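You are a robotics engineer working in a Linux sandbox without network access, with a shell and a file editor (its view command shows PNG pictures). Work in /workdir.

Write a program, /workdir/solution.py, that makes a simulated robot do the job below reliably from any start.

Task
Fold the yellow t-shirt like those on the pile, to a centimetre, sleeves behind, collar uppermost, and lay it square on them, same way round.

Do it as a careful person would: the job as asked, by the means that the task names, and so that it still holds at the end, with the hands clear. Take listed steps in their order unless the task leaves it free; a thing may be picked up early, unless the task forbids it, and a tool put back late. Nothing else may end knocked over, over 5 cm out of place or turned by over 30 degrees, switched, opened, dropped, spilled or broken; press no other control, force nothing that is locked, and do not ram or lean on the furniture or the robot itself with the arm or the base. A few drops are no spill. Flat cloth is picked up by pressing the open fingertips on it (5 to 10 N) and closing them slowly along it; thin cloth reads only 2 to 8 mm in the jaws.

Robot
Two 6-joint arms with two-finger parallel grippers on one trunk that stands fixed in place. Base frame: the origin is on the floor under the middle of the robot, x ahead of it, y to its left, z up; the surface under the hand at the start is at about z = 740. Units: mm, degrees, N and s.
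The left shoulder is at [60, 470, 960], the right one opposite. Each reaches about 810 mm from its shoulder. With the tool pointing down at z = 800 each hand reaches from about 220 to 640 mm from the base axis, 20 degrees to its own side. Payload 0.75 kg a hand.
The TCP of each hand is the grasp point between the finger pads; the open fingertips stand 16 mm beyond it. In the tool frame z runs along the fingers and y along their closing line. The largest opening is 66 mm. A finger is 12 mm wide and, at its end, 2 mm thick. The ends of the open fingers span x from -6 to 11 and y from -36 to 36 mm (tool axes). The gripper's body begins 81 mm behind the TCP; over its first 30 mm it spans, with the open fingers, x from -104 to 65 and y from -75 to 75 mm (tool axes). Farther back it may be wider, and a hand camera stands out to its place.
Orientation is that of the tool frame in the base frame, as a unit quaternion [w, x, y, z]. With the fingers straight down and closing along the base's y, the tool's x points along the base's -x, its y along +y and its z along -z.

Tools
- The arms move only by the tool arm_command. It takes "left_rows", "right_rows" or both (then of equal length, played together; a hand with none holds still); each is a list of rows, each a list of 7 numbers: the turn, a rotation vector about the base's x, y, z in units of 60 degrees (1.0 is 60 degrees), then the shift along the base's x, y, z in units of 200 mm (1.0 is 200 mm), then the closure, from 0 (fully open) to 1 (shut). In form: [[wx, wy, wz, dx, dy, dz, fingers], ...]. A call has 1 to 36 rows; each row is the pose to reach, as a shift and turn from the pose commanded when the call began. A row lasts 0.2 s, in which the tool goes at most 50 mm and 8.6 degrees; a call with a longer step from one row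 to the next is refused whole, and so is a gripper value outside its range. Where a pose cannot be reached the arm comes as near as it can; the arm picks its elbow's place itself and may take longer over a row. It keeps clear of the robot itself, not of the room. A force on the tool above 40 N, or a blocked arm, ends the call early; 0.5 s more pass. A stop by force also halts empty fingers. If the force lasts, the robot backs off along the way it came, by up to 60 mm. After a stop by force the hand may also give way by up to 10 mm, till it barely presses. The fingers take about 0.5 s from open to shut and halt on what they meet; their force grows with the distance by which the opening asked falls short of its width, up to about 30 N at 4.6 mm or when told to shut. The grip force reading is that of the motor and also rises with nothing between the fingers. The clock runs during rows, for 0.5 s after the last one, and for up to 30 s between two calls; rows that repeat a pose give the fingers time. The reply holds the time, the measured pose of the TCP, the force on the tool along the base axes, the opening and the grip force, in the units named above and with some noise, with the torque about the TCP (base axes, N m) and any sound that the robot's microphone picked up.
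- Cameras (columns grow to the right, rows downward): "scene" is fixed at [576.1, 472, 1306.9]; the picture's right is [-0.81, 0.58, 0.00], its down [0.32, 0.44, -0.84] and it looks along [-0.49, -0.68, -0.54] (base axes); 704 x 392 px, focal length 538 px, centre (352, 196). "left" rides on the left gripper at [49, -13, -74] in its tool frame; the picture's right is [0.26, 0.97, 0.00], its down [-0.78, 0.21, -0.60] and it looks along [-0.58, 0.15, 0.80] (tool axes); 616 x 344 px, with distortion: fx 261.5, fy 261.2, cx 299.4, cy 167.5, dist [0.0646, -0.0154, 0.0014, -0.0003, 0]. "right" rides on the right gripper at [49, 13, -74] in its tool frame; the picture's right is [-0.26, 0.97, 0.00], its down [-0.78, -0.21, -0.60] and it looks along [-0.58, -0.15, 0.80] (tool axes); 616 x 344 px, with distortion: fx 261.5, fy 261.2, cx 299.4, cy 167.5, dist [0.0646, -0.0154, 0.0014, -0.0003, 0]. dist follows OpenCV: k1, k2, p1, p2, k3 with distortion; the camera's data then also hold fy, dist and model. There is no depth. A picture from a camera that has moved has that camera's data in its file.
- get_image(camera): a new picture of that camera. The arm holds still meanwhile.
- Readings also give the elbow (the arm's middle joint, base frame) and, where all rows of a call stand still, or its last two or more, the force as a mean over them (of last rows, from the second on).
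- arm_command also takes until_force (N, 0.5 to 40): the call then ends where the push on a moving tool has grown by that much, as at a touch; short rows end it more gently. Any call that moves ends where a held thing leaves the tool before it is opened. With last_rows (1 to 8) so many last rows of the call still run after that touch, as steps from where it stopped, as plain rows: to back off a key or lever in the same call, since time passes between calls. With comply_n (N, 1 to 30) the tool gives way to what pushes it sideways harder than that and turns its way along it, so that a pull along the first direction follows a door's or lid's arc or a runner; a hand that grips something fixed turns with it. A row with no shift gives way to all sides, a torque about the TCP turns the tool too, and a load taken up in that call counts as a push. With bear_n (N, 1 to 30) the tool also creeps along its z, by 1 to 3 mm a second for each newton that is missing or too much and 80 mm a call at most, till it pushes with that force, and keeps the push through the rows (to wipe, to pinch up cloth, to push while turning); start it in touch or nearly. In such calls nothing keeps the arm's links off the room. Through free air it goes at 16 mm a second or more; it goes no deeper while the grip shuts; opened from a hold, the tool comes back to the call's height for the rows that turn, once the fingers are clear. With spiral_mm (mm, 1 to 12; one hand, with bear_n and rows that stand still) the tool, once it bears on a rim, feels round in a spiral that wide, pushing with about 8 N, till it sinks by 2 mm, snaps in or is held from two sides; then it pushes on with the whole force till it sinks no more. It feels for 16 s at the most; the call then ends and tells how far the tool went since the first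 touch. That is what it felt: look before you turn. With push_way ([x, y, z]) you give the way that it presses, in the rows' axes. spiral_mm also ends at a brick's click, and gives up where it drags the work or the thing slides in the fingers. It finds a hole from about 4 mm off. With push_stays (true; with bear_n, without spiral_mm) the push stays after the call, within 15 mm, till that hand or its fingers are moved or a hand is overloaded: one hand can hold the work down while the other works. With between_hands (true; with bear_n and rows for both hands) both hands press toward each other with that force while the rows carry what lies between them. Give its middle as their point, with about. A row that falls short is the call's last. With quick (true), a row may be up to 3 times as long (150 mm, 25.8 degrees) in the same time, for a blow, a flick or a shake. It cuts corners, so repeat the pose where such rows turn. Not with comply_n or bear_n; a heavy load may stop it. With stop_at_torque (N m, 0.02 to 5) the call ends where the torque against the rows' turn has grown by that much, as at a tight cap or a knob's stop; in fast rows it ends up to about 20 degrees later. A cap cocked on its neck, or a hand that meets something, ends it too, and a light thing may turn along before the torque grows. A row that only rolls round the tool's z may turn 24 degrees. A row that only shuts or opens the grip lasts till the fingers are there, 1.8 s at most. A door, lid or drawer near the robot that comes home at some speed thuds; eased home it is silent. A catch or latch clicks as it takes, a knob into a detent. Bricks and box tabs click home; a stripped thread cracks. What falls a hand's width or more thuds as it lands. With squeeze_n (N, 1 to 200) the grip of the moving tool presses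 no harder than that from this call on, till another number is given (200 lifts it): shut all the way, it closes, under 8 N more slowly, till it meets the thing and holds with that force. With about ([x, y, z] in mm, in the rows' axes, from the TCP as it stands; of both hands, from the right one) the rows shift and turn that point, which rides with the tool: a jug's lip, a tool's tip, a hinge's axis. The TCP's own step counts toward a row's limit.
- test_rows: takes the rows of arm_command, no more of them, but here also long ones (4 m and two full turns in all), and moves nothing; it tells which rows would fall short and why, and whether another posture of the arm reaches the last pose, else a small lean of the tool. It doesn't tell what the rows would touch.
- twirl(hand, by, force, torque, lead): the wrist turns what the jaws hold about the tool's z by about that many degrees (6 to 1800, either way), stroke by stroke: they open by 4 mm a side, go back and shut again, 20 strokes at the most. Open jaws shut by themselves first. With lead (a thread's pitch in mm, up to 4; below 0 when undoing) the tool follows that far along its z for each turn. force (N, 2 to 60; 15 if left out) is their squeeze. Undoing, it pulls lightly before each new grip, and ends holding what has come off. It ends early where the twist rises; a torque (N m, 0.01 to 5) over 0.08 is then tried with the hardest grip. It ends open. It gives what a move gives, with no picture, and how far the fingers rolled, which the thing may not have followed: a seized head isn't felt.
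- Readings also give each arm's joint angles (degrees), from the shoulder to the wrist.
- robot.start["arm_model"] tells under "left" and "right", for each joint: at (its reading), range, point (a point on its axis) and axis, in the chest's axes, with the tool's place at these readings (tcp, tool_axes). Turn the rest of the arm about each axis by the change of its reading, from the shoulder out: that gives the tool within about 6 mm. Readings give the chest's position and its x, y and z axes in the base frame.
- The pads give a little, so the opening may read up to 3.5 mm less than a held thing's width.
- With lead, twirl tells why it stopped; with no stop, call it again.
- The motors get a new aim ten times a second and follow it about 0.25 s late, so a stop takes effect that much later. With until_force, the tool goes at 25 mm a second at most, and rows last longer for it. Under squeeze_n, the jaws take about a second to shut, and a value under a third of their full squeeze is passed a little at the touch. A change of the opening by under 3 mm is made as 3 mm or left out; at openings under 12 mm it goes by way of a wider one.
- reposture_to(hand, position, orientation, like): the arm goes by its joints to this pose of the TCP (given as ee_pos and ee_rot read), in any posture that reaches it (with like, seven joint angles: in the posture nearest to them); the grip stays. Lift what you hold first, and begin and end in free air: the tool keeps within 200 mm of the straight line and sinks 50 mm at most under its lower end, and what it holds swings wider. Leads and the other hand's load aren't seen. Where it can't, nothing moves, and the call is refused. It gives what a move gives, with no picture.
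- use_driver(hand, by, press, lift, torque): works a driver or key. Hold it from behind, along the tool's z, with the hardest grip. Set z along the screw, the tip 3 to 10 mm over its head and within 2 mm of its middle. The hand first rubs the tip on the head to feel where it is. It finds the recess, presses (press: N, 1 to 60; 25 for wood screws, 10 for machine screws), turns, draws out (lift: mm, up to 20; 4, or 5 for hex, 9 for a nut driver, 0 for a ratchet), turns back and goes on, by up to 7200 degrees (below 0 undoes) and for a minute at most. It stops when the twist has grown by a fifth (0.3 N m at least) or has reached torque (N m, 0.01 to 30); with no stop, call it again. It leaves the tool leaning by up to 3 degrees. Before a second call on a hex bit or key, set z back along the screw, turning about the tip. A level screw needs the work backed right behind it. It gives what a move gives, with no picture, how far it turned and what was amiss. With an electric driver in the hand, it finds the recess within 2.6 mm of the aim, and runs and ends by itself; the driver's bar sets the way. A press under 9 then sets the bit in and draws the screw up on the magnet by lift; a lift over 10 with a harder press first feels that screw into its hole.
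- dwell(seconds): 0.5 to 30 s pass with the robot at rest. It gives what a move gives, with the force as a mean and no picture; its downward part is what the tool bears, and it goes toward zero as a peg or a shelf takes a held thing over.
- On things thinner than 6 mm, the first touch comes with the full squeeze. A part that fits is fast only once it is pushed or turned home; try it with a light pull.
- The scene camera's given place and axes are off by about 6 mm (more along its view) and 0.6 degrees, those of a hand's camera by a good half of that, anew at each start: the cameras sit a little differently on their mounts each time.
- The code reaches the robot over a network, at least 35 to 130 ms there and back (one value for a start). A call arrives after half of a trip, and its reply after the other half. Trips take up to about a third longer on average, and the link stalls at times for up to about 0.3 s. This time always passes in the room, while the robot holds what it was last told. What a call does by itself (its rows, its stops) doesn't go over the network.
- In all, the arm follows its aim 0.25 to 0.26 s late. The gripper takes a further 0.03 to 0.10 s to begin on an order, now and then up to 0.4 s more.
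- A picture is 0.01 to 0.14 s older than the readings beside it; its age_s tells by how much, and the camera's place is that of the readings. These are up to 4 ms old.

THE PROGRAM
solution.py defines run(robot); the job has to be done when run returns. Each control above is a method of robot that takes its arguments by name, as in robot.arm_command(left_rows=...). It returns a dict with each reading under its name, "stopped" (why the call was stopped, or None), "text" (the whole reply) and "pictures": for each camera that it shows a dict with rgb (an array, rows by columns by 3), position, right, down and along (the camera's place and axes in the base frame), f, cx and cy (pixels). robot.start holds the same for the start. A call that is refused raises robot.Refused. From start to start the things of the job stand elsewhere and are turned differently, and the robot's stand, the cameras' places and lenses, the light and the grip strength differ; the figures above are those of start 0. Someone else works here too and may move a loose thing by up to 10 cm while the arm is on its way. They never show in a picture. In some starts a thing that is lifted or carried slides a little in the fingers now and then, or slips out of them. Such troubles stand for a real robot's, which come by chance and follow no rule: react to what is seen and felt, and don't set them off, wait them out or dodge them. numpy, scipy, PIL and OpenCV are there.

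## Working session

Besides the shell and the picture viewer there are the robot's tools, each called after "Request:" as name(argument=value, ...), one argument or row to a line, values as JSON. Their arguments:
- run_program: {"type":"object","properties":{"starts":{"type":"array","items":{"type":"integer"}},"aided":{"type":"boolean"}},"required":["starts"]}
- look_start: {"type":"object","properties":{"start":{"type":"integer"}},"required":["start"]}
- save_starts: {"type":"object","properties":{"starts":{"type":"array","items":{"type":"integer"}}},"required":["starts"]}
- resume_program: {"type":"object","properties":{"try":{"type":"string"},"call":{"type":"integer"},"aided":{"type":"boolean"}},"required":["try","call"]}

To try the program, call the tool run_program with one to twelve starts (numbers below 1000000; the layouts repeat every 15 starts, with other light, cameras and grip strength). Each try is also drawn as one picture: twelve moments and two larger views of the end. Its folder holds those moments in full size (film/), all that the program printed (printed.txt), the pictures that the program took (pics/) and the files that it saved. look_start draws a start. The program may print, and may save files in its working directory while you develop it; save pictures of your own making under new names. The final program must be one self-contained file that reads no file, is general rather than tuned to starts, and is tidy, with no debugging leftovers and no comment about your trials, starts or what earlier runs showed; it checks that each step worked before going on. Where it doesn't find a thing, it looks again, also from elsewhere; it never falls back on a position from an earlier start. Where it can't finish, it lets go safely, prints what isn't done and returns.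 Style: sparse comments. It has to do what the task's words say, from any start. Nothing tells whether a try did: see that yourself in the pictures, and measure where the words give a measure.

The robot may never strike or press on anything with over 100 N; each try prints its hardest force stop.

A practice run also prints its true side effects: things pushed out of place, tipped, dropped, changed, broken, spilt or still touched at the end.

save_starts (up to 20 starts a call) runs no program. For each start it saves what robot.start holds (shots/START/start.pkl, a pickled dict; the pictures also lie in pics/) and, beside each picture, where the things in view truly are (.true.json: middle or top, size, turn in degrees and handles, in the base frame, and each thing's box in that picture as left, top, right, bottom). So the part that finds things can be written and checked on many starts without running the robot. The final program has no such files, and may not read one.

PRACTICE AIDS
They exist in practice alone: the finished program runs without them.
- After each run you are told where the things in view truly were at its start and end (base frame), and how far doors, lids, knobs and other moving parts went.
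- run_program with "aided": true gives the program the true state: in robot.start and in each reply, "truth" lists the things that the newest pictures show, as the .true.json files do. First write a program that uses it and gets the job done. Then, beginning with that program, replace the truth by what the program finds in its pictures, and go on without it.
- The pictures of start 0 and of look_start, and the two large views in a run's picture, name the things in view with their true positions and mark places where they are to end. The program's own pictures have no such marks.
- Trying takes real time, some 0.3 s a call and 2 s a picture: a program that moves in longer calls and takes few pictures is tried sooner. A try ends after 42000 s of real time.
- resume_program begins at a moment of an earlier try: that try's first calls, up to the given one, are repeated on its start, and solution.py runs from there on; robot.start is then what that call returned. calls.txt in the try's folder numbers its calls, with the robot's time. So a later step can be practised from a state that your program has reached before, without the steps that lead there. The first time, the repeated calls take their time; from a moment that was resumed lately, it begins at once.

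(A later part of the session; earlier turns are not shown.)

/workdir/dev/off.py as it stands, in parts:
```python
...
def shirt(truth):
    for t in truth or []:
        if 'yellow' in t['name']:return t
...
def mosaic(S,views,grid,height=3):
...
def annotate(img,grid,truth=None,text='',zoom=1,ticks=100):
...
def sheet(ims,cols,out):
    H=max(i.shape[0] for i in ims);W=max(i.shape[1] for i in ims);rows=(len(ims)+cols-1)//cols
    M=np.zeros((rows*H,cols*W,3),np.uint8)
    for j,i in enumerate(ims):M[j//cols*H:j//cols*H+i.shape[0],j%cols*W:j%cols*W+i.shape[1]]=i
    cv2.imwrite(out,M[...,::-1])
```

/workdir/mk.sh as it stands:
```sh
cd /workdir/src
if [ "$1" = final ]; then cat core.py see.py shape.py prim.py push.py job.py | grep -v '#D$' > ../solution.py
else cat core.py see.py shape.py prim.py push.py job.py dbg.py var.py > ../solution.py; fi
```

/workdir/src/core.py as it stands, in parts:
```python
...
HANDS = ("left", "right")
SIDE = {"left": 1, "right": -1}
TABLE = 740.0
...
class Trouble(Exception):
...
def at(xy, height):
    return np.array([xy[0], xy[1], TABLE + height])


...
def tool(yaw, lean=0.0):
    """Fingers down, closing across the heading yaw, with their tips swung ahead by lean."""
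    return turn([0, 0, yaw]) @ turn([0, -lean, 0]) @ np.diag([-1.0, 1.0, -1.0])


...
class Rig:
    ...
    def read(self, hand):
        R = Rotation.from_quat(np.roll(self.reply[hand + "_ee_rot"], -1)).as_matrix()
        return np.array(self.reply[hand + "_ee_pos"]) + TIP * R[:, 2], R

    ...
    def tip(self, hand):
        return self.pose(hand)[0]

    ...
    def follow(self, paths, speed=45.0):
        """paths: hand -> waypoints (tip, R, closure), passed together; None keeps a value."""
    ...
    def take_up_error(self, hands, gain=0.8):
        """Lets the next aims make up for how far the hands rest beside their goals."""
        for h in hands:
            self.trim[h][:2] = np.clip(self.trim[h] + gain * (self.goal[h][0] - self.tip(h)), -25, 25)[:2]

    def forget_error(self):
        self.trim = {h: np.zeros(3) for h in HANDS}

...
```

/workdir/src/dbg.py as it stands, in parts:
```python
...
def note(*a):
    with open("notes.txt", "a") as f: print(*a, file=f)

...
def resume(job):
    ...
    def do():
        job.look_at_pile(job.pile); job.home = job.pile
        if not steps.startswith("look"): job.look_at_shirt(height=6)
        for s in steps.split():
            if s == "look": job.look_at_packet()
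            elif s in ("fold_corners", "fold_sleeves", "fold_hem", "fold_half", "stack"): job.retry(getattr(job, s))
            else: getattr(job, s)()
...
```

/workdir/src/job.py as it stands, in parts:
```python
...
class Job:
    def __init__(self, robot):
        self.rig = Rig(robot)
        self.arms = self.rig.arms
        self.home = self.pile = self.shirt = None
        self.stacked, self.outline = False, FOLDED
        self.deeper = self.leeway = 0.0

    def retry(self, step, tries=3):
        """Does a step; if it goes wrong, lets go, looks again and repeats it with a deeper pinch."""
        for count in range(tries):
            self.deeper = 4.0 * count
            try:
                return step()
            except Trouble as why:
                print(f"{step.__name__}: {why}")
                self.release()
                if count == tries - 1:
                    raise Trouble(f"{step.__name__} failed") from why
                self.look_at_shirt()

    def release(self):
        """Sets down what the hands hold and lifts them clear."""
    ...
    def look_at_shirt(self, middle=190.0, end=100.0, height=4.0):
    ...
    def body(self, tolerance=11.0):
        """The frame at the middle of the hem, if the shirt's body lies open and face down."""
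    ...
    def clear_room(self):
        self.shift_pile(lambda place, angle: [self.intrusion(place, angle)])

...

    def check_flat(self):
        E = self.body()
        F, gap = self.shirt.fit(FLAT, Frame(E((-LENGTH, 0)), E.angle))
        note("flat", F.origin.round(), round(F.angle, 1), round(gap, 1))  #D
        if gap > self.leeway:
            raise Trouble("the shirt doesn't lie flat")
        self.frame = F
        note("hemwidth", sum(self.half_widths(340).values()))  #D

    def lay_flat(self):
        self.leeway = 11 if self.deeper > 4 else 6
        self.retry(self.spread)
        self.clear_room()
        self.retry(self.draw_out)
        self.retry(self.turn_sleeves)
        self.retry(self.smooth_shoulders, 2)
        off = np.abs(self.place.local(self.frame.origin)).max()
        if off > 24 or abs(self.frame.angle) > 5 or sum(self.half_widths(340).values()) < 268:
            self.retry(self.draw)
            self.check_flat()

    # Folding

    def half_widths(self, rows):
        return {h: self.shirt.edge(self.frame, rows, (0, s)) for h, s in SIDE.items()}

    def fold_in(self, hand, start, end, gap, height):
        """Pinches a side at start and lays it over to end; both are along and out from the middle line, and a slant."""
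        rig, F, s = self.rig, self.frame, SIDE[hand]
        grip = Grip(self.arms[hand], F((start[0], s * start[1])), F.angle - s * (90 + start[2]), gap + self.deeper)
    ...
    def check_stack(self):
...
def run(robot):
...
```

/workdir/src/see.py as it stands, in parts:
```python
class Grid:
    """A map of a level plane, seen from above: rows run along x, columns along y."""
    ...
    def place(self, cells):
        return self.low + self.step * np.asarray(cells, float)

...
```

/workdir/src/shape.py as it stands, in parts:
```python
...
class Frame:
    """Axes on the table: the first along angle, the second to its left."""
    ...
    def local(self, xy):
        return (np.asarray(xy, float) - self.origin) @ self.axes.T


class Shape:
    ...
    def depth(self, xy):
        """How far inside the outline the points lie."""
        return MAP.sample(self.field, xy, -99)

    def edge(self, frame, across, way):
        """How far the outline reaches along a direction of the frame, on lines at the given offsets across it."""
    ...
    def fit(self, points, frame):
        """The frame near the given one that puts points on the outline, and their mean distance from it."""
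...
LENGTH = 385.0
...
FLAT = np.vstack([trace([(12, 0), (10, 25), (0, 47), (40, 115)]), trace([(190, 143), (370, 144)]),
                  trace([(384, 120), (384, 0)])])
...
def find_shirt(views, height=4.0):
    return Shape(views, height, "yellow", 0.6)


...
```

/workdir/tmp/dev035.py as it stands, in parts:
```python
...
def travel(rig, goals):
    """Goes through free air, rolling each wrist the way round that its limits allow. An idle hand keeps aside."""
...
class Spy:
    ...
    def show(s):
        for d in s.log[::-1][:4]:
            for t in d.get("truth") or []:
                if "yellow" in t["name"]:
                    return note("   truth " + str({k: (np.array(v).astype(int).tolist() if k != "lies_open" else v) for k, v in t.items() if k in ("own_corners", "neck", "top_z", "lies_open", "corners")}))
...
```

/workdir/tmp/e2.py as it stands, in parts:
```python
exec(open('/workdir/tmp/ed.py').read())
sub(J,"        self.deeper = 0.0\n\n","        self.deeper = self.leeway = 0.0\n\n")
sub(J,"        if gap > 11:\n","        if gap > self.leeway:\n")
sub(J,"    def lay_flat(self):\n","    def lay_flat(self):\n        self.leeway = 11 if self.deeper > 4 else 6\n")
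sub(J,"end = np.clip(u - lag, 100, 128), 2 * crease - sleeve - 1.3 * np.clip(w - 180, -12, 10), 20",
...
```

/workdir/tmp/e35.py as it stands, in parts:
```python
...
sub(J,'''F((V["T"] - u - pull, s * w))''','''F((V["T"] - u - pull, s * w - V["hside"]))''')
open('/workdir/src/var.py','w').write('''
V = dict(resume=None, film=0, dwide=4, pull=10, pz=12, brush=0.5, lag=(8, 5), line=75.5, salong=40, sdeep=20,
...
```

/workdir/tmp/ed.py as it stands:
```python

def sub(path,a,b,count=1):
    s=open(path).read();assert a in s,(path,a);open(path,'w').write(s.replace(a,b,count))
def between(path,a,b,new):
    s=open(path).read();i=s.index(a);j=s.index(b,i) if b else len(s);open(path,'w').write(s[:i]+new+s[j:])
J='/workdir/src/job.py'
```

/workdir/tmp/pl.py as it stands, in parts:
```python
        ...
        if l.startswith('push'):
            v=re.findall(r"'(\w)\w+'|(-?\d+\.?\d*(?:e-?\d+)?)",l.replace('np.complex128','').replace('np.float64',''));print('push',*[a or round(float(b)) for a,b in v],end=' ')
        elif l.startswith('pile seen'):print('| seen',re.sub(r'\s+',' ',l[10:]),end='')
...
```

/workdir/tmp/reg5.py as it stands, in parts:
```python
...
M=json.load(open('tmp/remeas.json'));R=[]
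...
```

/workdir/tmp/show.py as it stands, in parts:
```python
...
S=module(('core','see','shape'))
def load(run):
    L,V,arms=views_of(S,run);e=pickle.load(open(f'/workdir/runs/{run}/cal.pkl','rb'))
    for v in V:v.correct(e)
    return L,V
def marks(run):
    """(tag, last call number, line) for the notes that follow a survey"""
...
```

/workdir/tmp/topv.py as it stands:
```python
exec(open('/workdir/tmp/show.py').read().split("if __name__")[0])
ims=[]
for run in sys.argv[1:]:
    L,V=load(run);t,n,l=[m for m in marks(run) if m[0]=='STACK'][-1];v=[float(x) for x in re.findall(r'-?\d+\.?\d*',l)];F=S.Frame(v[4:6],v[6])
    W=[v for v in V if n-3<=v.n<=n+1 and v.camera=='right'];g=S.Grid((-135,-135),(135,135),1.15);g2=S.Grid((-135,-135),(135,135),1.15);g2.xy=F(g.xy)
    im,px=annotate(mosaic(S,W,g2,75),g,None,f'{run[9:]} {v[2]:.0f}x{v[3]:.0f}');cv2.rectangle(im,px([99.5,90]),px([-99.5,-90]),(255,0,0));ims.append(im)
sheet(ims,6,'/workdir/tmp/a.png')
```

View /workdir/tmp/a.png

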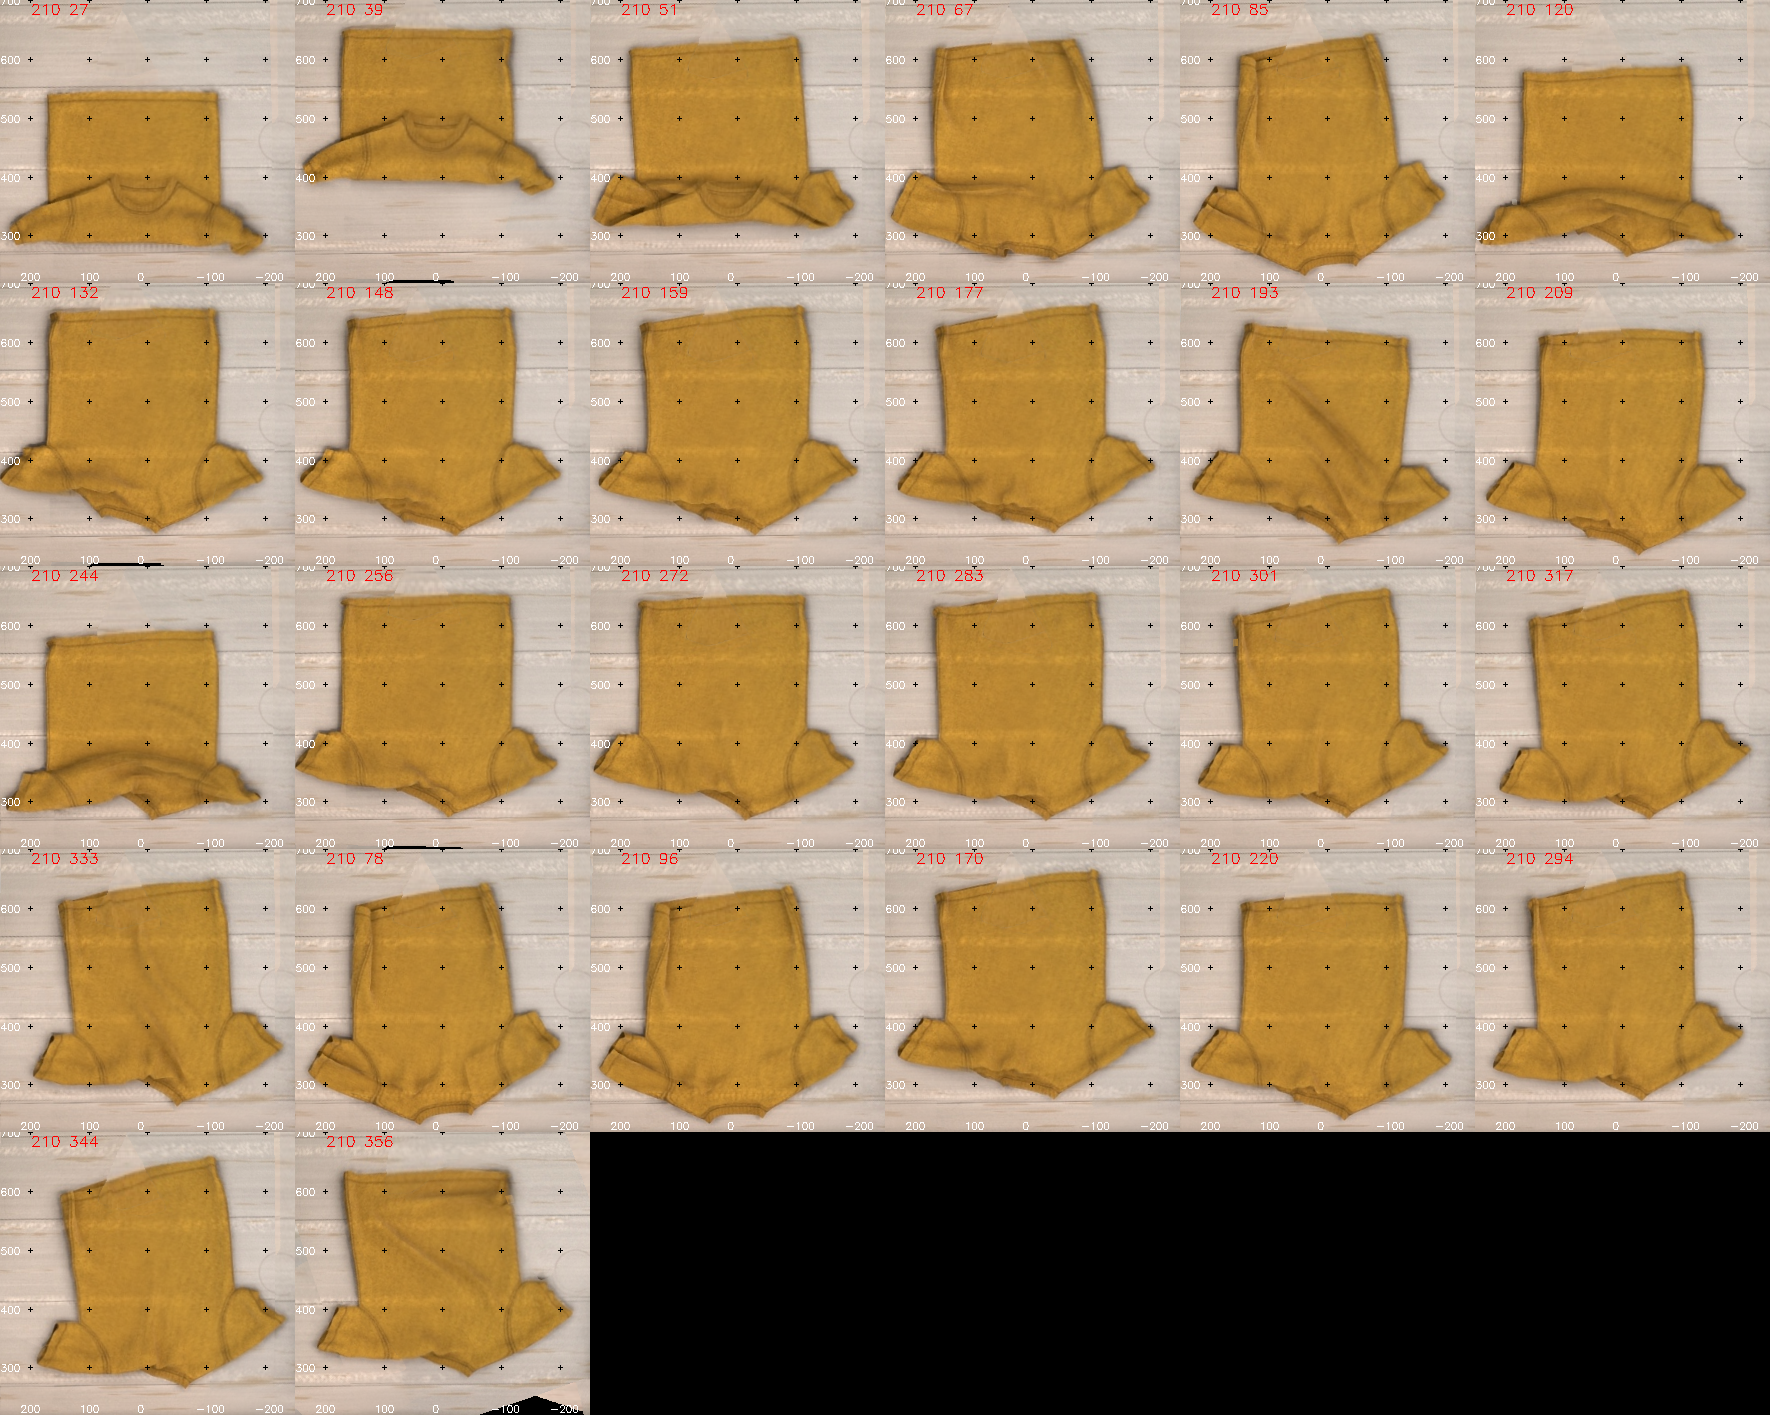

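```bash
cd /workdir; python tmp/topv.py $(cd runs; ls -d 039_* | grep -v 210); cp tmp/a.png tmp/b.png; python tmp/show.py 8 1.5 widths-2,widths-1,packet0,STACK 039_start213 039_start219 039_start220 039_start215 039_start214 039_start212
```

```text
(no output)
```

View /workdir/tmp/b.png

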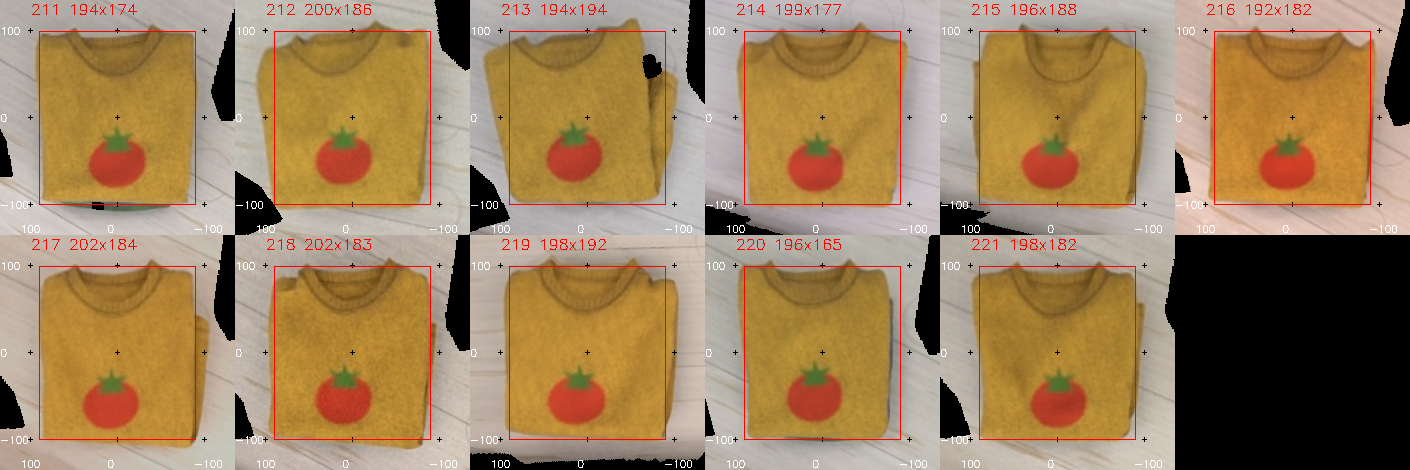

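View /workdir/tmp/a.png

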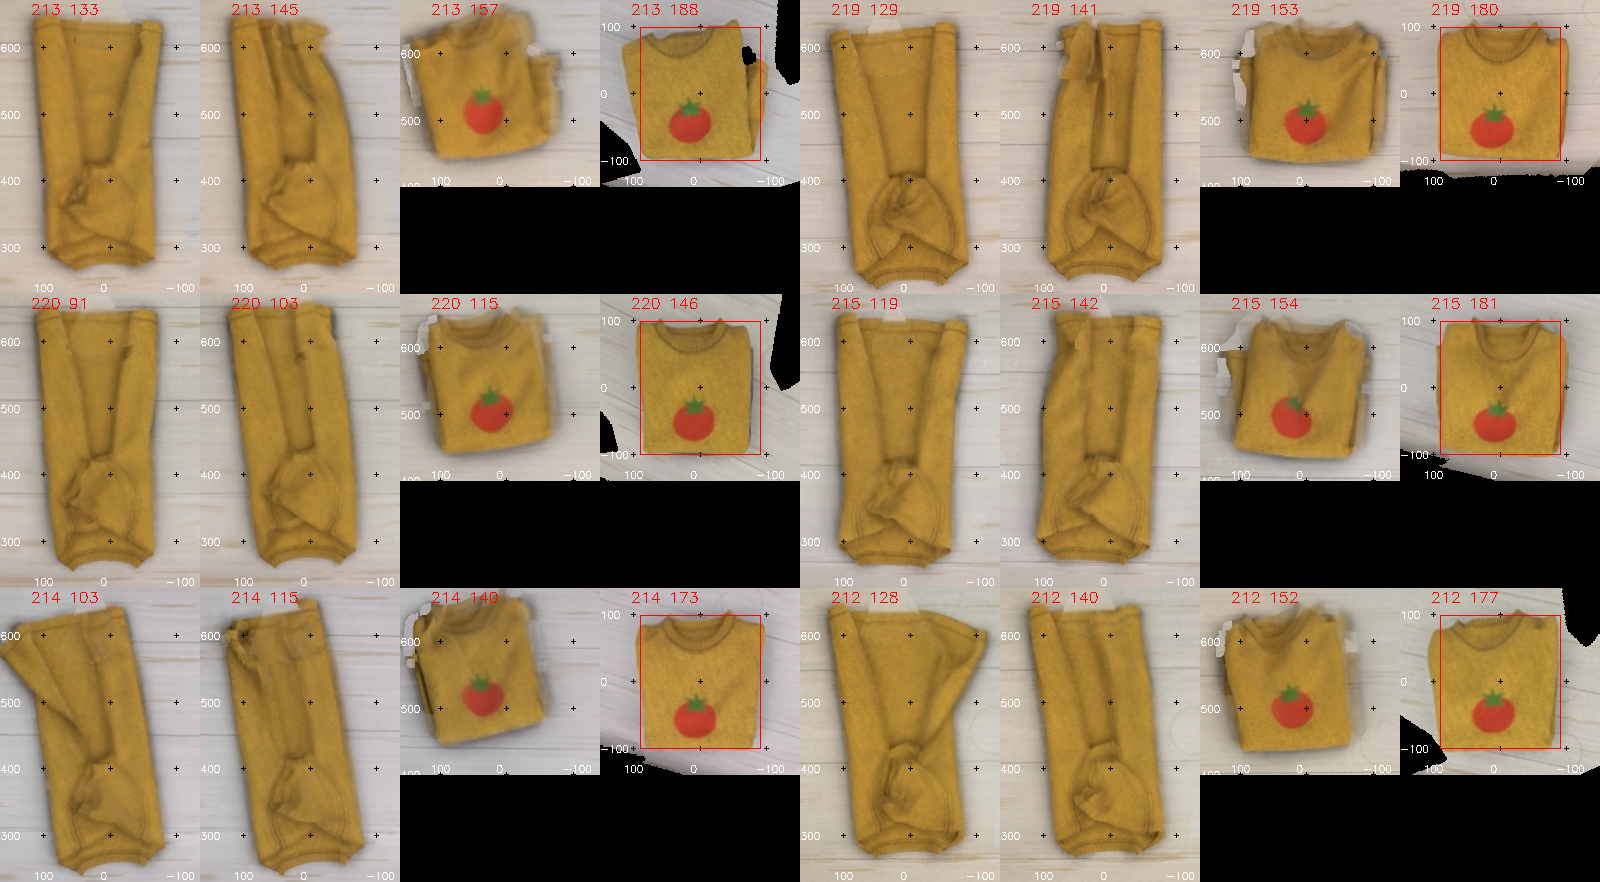

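```bash
cd /workdir; for r in 219 213 217; do grep -B2 -E '^STACK' runs/039_start$r/notes.txt | cut -c1-130; done
cat > tmp/e3.py <<'E'
exec(open('/workdir/tmp/ed.py').read())
sub(J,"        self.deeper = self.leeway = 0.0\n\n","        self.deeper = 0.0\n\n")
sub(J,"        self.leeway = 11 if self.deeper > 4 else 6\n","")
between(J,"    def check_flat(self):","    # Folding",'''    def check_flat(self):
        """Sets the frame on the flat shirt, and tells whether it lies well enough to be folded."""
        E = self.body()
        F, gap = self.shirt.fit(FLAT, Frame(E((-LENGTH, 0)), E.angle))
        note("flat", F.origin.round(), round(F.angle, 1), round(gap, 1))  #D
        if gap > 11:
            raise Trouble("the shirt doesn't lie flat")
        self.frame = F
        note("hemwidth", sum(self.half_widths(340).values()))  #D
        placed = np.abs(self.place.local(F.origin)).max() <= 24 and abs(F.angle) <= 5
        return placed and gap < 6.5 and sum(self.half_widths(340).values()) >= 268

    def lay_flat(self):
        self.retry(self.spread)
        self.clear_room()
        self.retry(self.draw_out)
        self.retry(self.turn_sleeves)
        for _ in range(2):
            if self.retry(self.smooth_shoulders, 2):
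                break
            self.retry(self.draw)
            if self.check_flat():
                break

''')
sub(J,"            self.look_at_shirt()\n        self.check_flat()\n","            self.look_at_shirt()\n        return self.check_flat()\n")
E
python tmp/e3.py
cat > src/var.py <<'E'


def pat(job, u, w, z=66):
    rig, pile = job.rig, job.pile
    Rs = {h: tool(pile.angle - 90 * s, 26 if h == "left" else 20) for h, s in SIDE.items()}
    P = lambda s, w, z: at(pile((u, s * (w + 6))), z)
    travel(rig, {h: (P(s, 120, 150), Rs[h], 0) for h, s in SIDE.items()})
    rig.follow({h: [(P(s, 120, z),)] for h, s in SIDE.items()}, 30)
    rig.take_up_error(HANDS)
    for h in HANDS: rig.trim[h][2] = np.clip(z + TABLE - rig.tip(h)[2], -30, 30)
    rig.follow({h: [(P(s, x, z),) for x in (120, w, w)] for h, s in SIDE.items()}, 16)
    note("PAT", u, w, [(*pile.local(rig.tip(h)[:2]).round(), round(rig.tip(h)[2] - TABLE)) for h in HANDS])
    rig.follow({h: [(P(s, 118, z + 4),), (P(s, 125, 150),)] for h, s in SIDE.items()}, 30)
    rig.forget_error()

def trial(job):
    def check():
        try: job.check_stack()
        except Trouble: pass
    check()
    for w in (86, 78, 70):
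        for u in (35, -35): pat(job, u, w)
        check()
Job.trial = trial
V = dict(resume=None, film=0)
VARIANTS = {}
E
sed -i 's/^        job.look_at_pile(job.pile); job.home = job.pile$/        if steps == "trial": job.stacked = True; return job.trial()\n        job.look_at_pile(job.pile); job.home = job.pile/' src/dbg.py
```

```text
[180] t=359.6 r=6 rows=8 | l [ 338  371 1039] F[ 5 -2  1] o26.6 | r [ 347 -317 1169] F[-5 -2 -4] o66.0
packet [ 325. -212.] -3 -3 L 198 W 192 [97.  96.  94.5] [104.5  94.   99. ] [87.5 87.  88.5 90.5 92. ] [102.5 103.  103.  103.5 10
STACK [ 1. -4.] 198 192 [ 326. -215.] -1.0 1592.0
[188] t=354.0 r=13 rows=15 | l [ 322  379 1045] F[ 7 -3  2] o26.8 | r [ 322 -293 1106] F[-6 -5 -6] o65.8
packet [ 386. -224.] 25 8 L 194 W 194 [100.5  95.   89. ] [99.  95.5 96.5] [83.  84.5 89.5 92.5 94.5] [ 98.5 108.  113.  118.5  86
STACK [-2.  5.] 194 194 [ 393. -236.] 19.3 2832.0
[154] t=309.0 r=10 rows=15 | l [ 320  378 1044] F[ 6 -2  1] o26.4 | r [ 333 -280 1108] F[-7 -4 -5] o66.0
packet [ 409. -236.] 25 10 L 202 W 184 [99.  97.  93.5] [105.  97. 105.] [86.5 85.  87.  90.  89.5] [ 95.   97.5 100.5 101.5  85. 
STACK [-4. -6.] 202 184 [ 416. -230.] 24.9 2904.0
```

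```bash
cd /workdir; python - <<'E'
exec(open('/workdir/tmp/ed.py').read())
sub('/workdir/src/var.py','VARIANTS = {}','''VARIANTS = {219: dict(resume=("039_start219", "trial"), frame=((250, 25), 0), pile=((326, -215), -1)),
            213: dict(resume=("039_start213", "trial"), frame=((250, 25), 0), pile=((393, -236), 19.3)),
            217: dict(resume=("039_start217", "trial"), frame=((250, 25), 0), pile=((416, -230), 24.9))}''')
E
sh mk.sh; python -c "import solution"
```

```text
(no output)
```

Request:
resume_program(
  try="039_start219",
  call=181,
)

```text
start 219: the program ran to its end; ended at 420 s after 34 calls; force stops 0; side effects: none; picture: runs/040_start219/film.png
truly, at the start (base frame, mm): small yellow t-shirt middle [350.0, 28.0, 763.0], its own corners (two of the hem, then the upper outer ends) [[259.0, 19.0, 742.0], [322.0, -47.0, 755.0], [395.0, -65.0, 751.0], [327.0, 133.0, 741.0]], the middle of its top edge [453.0, -17.0, 754.0], 24% lying open; folded small t-shirt middle [341.0, -170.0, 791.0], turned -106.0 degrees; folded small t-shirt middle [341.0, -166.0, 770.0], turned -105.0 degrees; folded small t-shirt middle [334.0, -170.0, 750.0], turned -107.0 degrees
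truly, at the end (base frame, mm): small yellow t-shirt middle [326.0, -223.0, 813.0], its own corners (two of the hem, then the upper outer ends) [[403.0, -180.0, 810.0], [380.0, -297.0, 810.0], [362.0, -228.0, 806.0], [367.0, -261.0, 815.0]], the middle of its top edge [433.0, -230.0, 802.0], 30% lying open; folded small t-shirt middle [330.0, -218.0, 770.0], turned -93.0 degrees; folded small t-shirt middle [329.0, -219.0, 750.0], turned -93.0 degrees
The shirt on the pile measures 196 by 192 mm; it is 4 mm off the pile's middle and turned by 2 degrees.
The shirt on the pile measures 197 by 190 mm; it is 3 mm off the pile's middle and turned by 1 degrees.
The shirt on the pile measures 198 by 187 mm; it is 5 mm off the pile's middle and turned by 3 degrees.
The shirt on the pile measures 198 by 180 mm; it is 9 mm off the pile's middle and turned by 1 degrees.
```

```bash
cd /workdir; d=$(ls -d runs/* | tail -1); grep -E '^(PAT|STACK|packet|   STOP|   !!)' $d/notes.txt | sed 's/np.float64//g' | cut -c1-200
```

```text
packet [ 324. -211.] -3 0 L 196 W 192 [97.  95.5 94. ] [103.   94.5  98.5] [87.5 86.5 88.  89.5 91. ] [102.5 103.  103.5 104.  105. ]
STACK [ 1. -4.] 196 192 [ 326. -215.] -1 2924.0
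PAT 35 86 [((34.0), (95.0), 60), ((30.0), (-96.0), 62)]
PAT -35 86 [((-34.0), (96.0), 60), ((-40.0), (-94.0), 62)]
packet [ 325. -212.] -2 0 L 197 W 190 [97.5 97.5 96. ] [102.  94.  98.] [88.5 87.5 89.  90.  91.5] [ 99.  100.  101.  103.5 102.5]
STACK [ 0. -3.] 197 190 [ 326. -215.] -1 2928.0
PAT 35 78 [((35.0), (88.0), 61), ((30.0), (-88.0), 63)]
PAT -35 78 [((-34.0), (88.0), 61), ((-39.0), (-87.0), 62)]
packet [ 324. -220.] -4 0 L 198 W 187 [95.5 96.  96.5] [101.5  95.  102. ] [90.5 90.5 92.5 97.  98.5] [89.5 93.  91.5 95.  97.5]
STACK [ 1. -5.] 198 187 [ 326. -215.] -1 2904.0
PAT 35 70 [((40.0), (82.0), 62), ((32.0), (-81.0), 63)]
PAT -35 70 [((-33.0), (81.0), 59), ((-39.0), (-80.0), 64)]
packet [ 330. -220.] -2 0 L 198 W 180 [98.5 96.5 94.5] [101.  97.  99.] [88.5 86.5 86.5 88.  89. ] [ 87.   90.   89.  101.5  94.5]
STACK [ 5. -7.] 198 180 [ 326. -215.] -1 2840.0
```

```bash
cd /workdir; cat > tmp/pt.py <<'E'
exec(open('/workdir/tmp/show.py').read().split("if __name__")[0])
ims=[];run=sys.argv[1];L,V=load(run)
for t,n,l in [m for m in marks(run) if m[0]=='STACK']:
    v=[float(x) for x in re.findall(r'-?\d+\.?\d*',l)];F=S.Frame(v[4:6],v[6])
    W=[v for v in V if n-3<=v.n<=n+1 and v.camera=='right'];g=S.Grid((-135,-135),(135,135),.7);g2=S.Grid((-135,-135),(135,135),.7);g2.xy=F(g.xy)
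    im,px=annotate(mosaic(S,W,g2,75),g,None,f'{run[9:]} {v[2]:.0f}x{v[3]:.0f}');cv2.rectangle(im,px([99.5,90]),px([-99.5,-90]),(255,0,0));ims.append(im)
sheet(ims,4,'/workdir/tmp/a.png')
E
python tmp/pt.py 040_start219; ls -l --time-style=full-iso runs/040_start219 runs/038_start205 | cut -c30-100; ls -ld --time-style=full-iso runs/039_*/printed.txt | cut -c30-100; grep -E '^\[' runs/040_start219/notes.txt | head -12 | cut -c1-140
```

```text
388 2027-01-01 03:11:26.554484787 +0000 cal.pkl
909 1970-01-01 00:00:00.000000000 +0000 calls.txt
096 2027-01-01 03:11:47.394897585 +0000 film
659 1970-01-01 00:00:00.000000000 +0000 film.png
922 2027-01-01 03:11:26.552523155 +0000 log.pkl
680 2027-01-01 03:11:26.546897585 +0000 notes.txt
096 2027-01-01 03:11:19.875304757 +0000 pics
104 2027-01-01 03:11:20.342897585 +0000 printed.txt
614 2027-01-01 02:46:05.822147143 +0000 solution.py



388 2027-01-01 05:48:09.405804381 +0000 cal.pkl
876 1970-01-01 00:00:00.000000000 +0000 calls.txt
096 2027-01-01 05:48:45.510897585 +0000 film
235 1970-01-01 00:00:00.000000000 +0000 film.png
153 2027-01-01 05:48:09.404146601 +0000 log.pkl
380 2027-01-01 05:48:09.399467398 +0000 notes.txt
096 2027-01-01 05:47:57.252603871 +0000 pics
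416 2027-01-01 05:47:57.634897585 +0000 printed.txt
824 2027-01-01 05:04:52.310138929 +0000 solution.py
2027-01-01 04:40:43.859600262 +0000 runs/039_start210/printed.txt
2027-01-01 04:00:18.146897585 +0000 runs/039_start211/printed.txt
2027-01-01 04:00:49.122897585 +0000 runs/039_start212/printed.txt
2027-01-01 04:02:04.418897585 +0000 runs/039_start213/printed.txt
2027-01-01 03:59:11.566897585 +0000 runs/039_start214/printed.txt
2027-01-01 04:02:26.690897585 +0000 runs/039_start215/printed.txt
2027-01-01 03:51:19.498897585 +0000 runs/039_start216/printed.txt
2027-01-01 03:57:34.942897585 +0000 runs/039_start217/printed.txt
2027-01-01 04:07:15.394897585 +0000 runs/039_start218/printed.txt
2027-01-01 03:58:45.306897585 +0000 runs/039_start219/printed.txt
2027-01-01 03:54:35.258897585 +0000 runs/039_start220/printed.txt
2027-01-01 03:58:16.906897585 +0000 runs/039_start221/printed.txt
[1] t=362.0 r=6 rows=8 | l [ 337  373 1040] F[ 6 -1  1] o26.6 | r [ 275 -264 1118] F[2 1 3] o66.0
[3] t=366.1 r=10 rows=13 | l [363 -91 889] F[-7  9 -1] o66.0 | r [ 362 -341  899] F[ 2 -1  2] o66.0
[4] t=367.3 r=3 rows=3 | l [365 -93 811] F[ 1 -1  2] o66.0 | r [ 364 -343  814] F[ 1 -1  2] o66.0
[5] t=369.0 r=15 rows=5 | l [ 366 -128  805] F[-7 13  1] o66.0 | r [ 360 -312  807] F[-5 -2  2] o66.0
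[6] t=370.6 r=29 rows=5 | l [363 -91 869] F[ 1 -2 -5] o66.0 | r [ 357 -345  885] F[ 2  0 -4] o66.0
[7] t=371.7 r=3 rows=2 | l [290 -92 877] F[  5 -10  -1] o66.0 | r [ 292 -339  895] F[4 1 0] o66.0
[8] t=372.9 r=3 rows=3 | l [293 -93 812] F[0 0 3] o66.0 | r [ 294 -342  815] F[2 0 3] o66.0
[9] t=374.6 r=16 rows=5 | l [ 297 -125  805] F[-4 10  2] o66.0 | r [ 290 -308  806] F[-4 -2  2] o66.0
[10] t=376.2 r=28 rows=5 | l [294 -87 871] F[ 0  0 -4] o66.0 | r [ 286 -342  885] F[ 0  0 -4] o66.0
[11] t=379.5 r=8 rows=13 | l [ 335  371 1041] F[ 6 -2  2] o66.0 | r [ 272 -264 1113] F[-4 -4 -5] o66.0
[13] t=383.5 r=10 rows=13 | l [363 -91 890] F[-7  9 -1] o66.0 | r [ 361 -342  899] F[1 0 3] o66.0
[14] t=384.9 r=4 rows=3 | l [365 -93 810] F[ 0 -1  2] o66.0 | r [ 364 -344  814] F[0 0 3] o66.0
```

View /workdir/tmp/a.png

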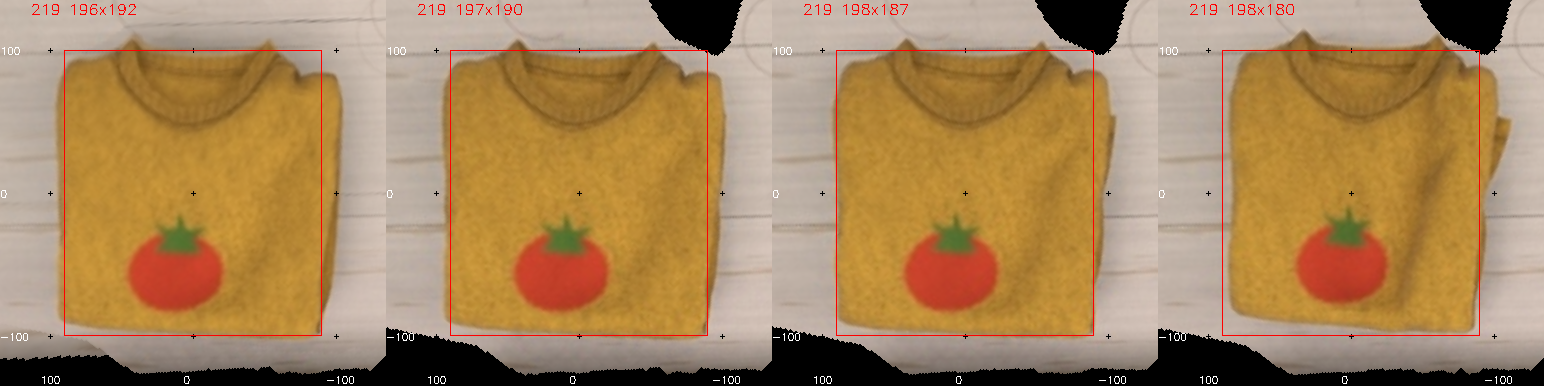

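View /workdir/runs/040_start219/film.png

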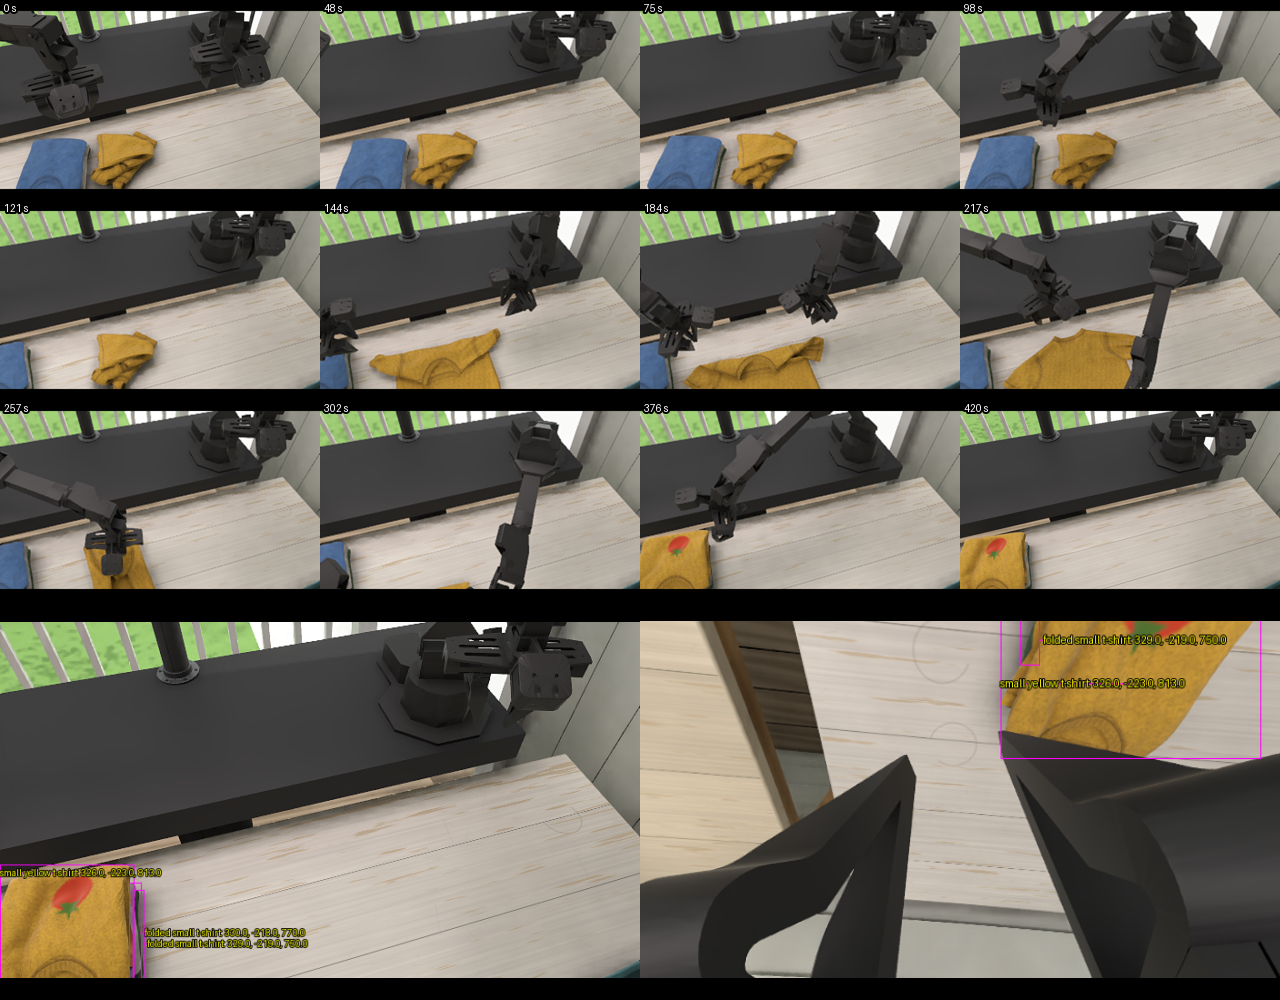

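```bash
cd /workdir; cat > tmp/box.py <<'E'
exec(open('/workdir/tmp/show.py').read().split("if __name__")[0])
import glob
o=[]
for d in sorted(glob.glob('/workdir/runs/037_*')+glob.glob('/workdir/runs/039_*')):
    run=os.path.basename(d);M=[m for m in marks(run) if m[0]=='STACK']
    if not M:continue
    L,V=load(run);t,n,l=M[-1];v=[float(x) for x in re.findall(r'-?\d+\.?\d*',l)]
    W=[x for x in V if n-3<=x.n<=n+1 and x.camera=='right'];sh=S.find_shirt(W,75)
    best=min((np.ptp(S.Frame(v[4:6],v[6]+a).local(sh.rim),axis=0)+2 for a in range(-8,9)),key=np.prod)
    o.append((v[2],v[3],*best));print(run[-3:],v[2:4],best.round(),end=' | ')
o=np.array(o);print(np.median(o,0),np.median(o[:,2:]-o[:,:2],0))
E
python tmp/box.py & python tmp/reg5.py 035 036 037 039; wait
```

```text
44
cl = -0.3 +0.54(0.23)wl +0.63(0.16)el sd 2.8 -> 2.4
cl = -0.3 +0.51(0.24)wl +0.63(0.16)el +0.08(0.10)sl sd 2.8 -> 2.4
cr = 0.7 +0.49(0.19)wr +0.51(0.11)er sd 4.2 -> 3.3
cr = 1.1 +0.77(0.23)wr +0.69(0.13)er -0.12(0.12)sr +0.42(0.22)cl sd 4.2 -> 3.2
sum = 0.4 +0.65(0.20)wr +0.61(0.12)er +1.01(0.20)cl sd 3.9 -> 2.9
sum = 0.5 +0.69(0.21)wr +0.62(0.12)er +1.03(0.20)cl -0.08(0.11)sr +0.08(0.11)ur sd 3.9 -> 3.0
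sum = -0.7 +1.06(0.35)wl +0.93(0.23)el -0.04(0.20)wr +0.11(0.11)er sd 3.9 -> 3.2
W = 175.5 +1.32(0.24)up +1.44(0.27)over sd 7.9 -> 5.7
W = 175.7 +1.22(0.27)up +1.36(0.28)over +0.10(0.12)er sd 7.9 -> 5.7
W = 175.8 +1.22(0.32)up +1.33(0.31)over +0.11(0.22)er -0.02(0.36)wr -0.06(0.50)el -0.13(0.72)wl sd 7.9 -> 5.9
W = 176.8 +1.23(0.27)up +1.07(0.32)over +0.17(0.12)er +0.47(0.95)gap -0.41(0.28)hw sd 7.9 -> 5.6
W = 175.0 +0.57(0.44)up +1.99(0.35)over -0.02(0.11)er +0.41(0.31)mid +0.59(0.20)top -0.47(0.17)hem sd 7.9 -> 5.0
W = 177.4 +0.71(0.28)er +0.55(0.46)wr +1.00(0.49)cl +0.99(0.32)over sd 7.9 -> 6.8
W = 176.9 +0.31(0.25)er -0.12(0.42)wr +0.73(0.52)el +0.48(0.82)wl +0.82(0.33)over sd 7.9 -> 6.9
198 [198.0, 183.0] [208. 194.] | 199 [199.0, 179.0] [204. 187.] | 200 [195.0, 180.0] [204. 194.] | 201 [195.0, 194.0] [203. 200.] | 202 [195.0, 179.0] [199. 192.] | 203 [197.0, 207.0] [207. 218.] | 204 [191.0, 190.0] [201. 203.] | 205 [194.0, 169.0] [199. 178.] | 206 [198.0, 185.0] [202. 197.] | 207 [190.0, 179.0] [197. 189.] | 208 [196.0, 183.0] [201. 191.] | 209 [192.0, 177.0] [196. 185.] | 211 [194.0, 174.0] [200. 182.] | 212 [200.0, 186.0] [213. 197.] | 213 [194.0, 194.0] [207. 214.] | 214 [199.0, 177.0] [206. 194.] | 215 [196.0, 188.0] [203. 195.] | 216 [192.0, 182.0] [199. 187.] | 217 [202.0, 184.0] [210. 194.] | 218 [202.0, 183.0] [213. 192.] | 219 [198.0, 192.0] [206. 197.] | 220 [196.0, 165.0] [202. 174.] | 221 [198.0, 182.0] [201. 196.] | [196.         183.         202.65553779 194.00997354] [ 7.34487061 10.00997354]
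```

```bash
cd /workdir; cat > tmp/bias.py <<'E'
exec(open('/workdir/tmp/show.py').read().split("if __name__")[0])
import glob
o=[]
for d in sorted(glob.glob('/workdir/runs/035_*')+glob.glob('/workdir/runs/034_*')):
    run=os.path.basename(d);M=[m for m in marks(run) if m[0]=='STACK']
    if not M:continue
    L,V=load(run);t,n,l=M[-1]
    W=[x for x in V if x.n>n+1 and x.camera=='right' and shirt(x.truth)]
    if not W:continue
    x=W[0];y=shirt(x.truth)
    try:sh=S.find_shirt([x],75)
    except Exception:continue
    if sh.in_view<.95:continue
    P=[t for t in x.truth if 'folded' in t['name']]
    if not P:continue
    F=S.Frame(P[0]['centre'][:2],P[0]['yaw']+90);c=F.local(np.array(y['corners'])[:,:2]);r=F.local(sh.rim)
    Wm=sum(sh.edge(F,[-55,-30,0,30,55],(0,s)).mean() for s in(1,-1))
    dd=sh.depth(np.array(y['corners'])[:,:2])
    o.append((Wm,np.ptp(r[:,1])+2,np.ptp(c[:,1]),dd.mean()));print(run[-3:],np.round(o[-1],1),dd.round(),np.round(y.get('size',0)),{k:v for k,v in y.items() if k in('size','yaw','top_z')})
print(np.median(o,0));print(y.keys(),P[0])
E
python tmp/bias.py
```

```text
nan
numpy/_core/fromnumeric.py:3860: RuntimeWarning: Mean of empty slice.
  return _methods._mean(a, axis=axis, dtype=dtype,
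numpy/_core/_methods.py:144: RuntimeWarning: invalid value encountered in scalar divide
  ret = ret.dtype.type(ret / rcount)
Traceback (most recent call last):
  File "/workdir/tmp/bias.py", line 20, in <module>
    print(np.median(o,0));print(y.keys(),P[0])
                                         ^
NameError: name 'P' is not defined
```

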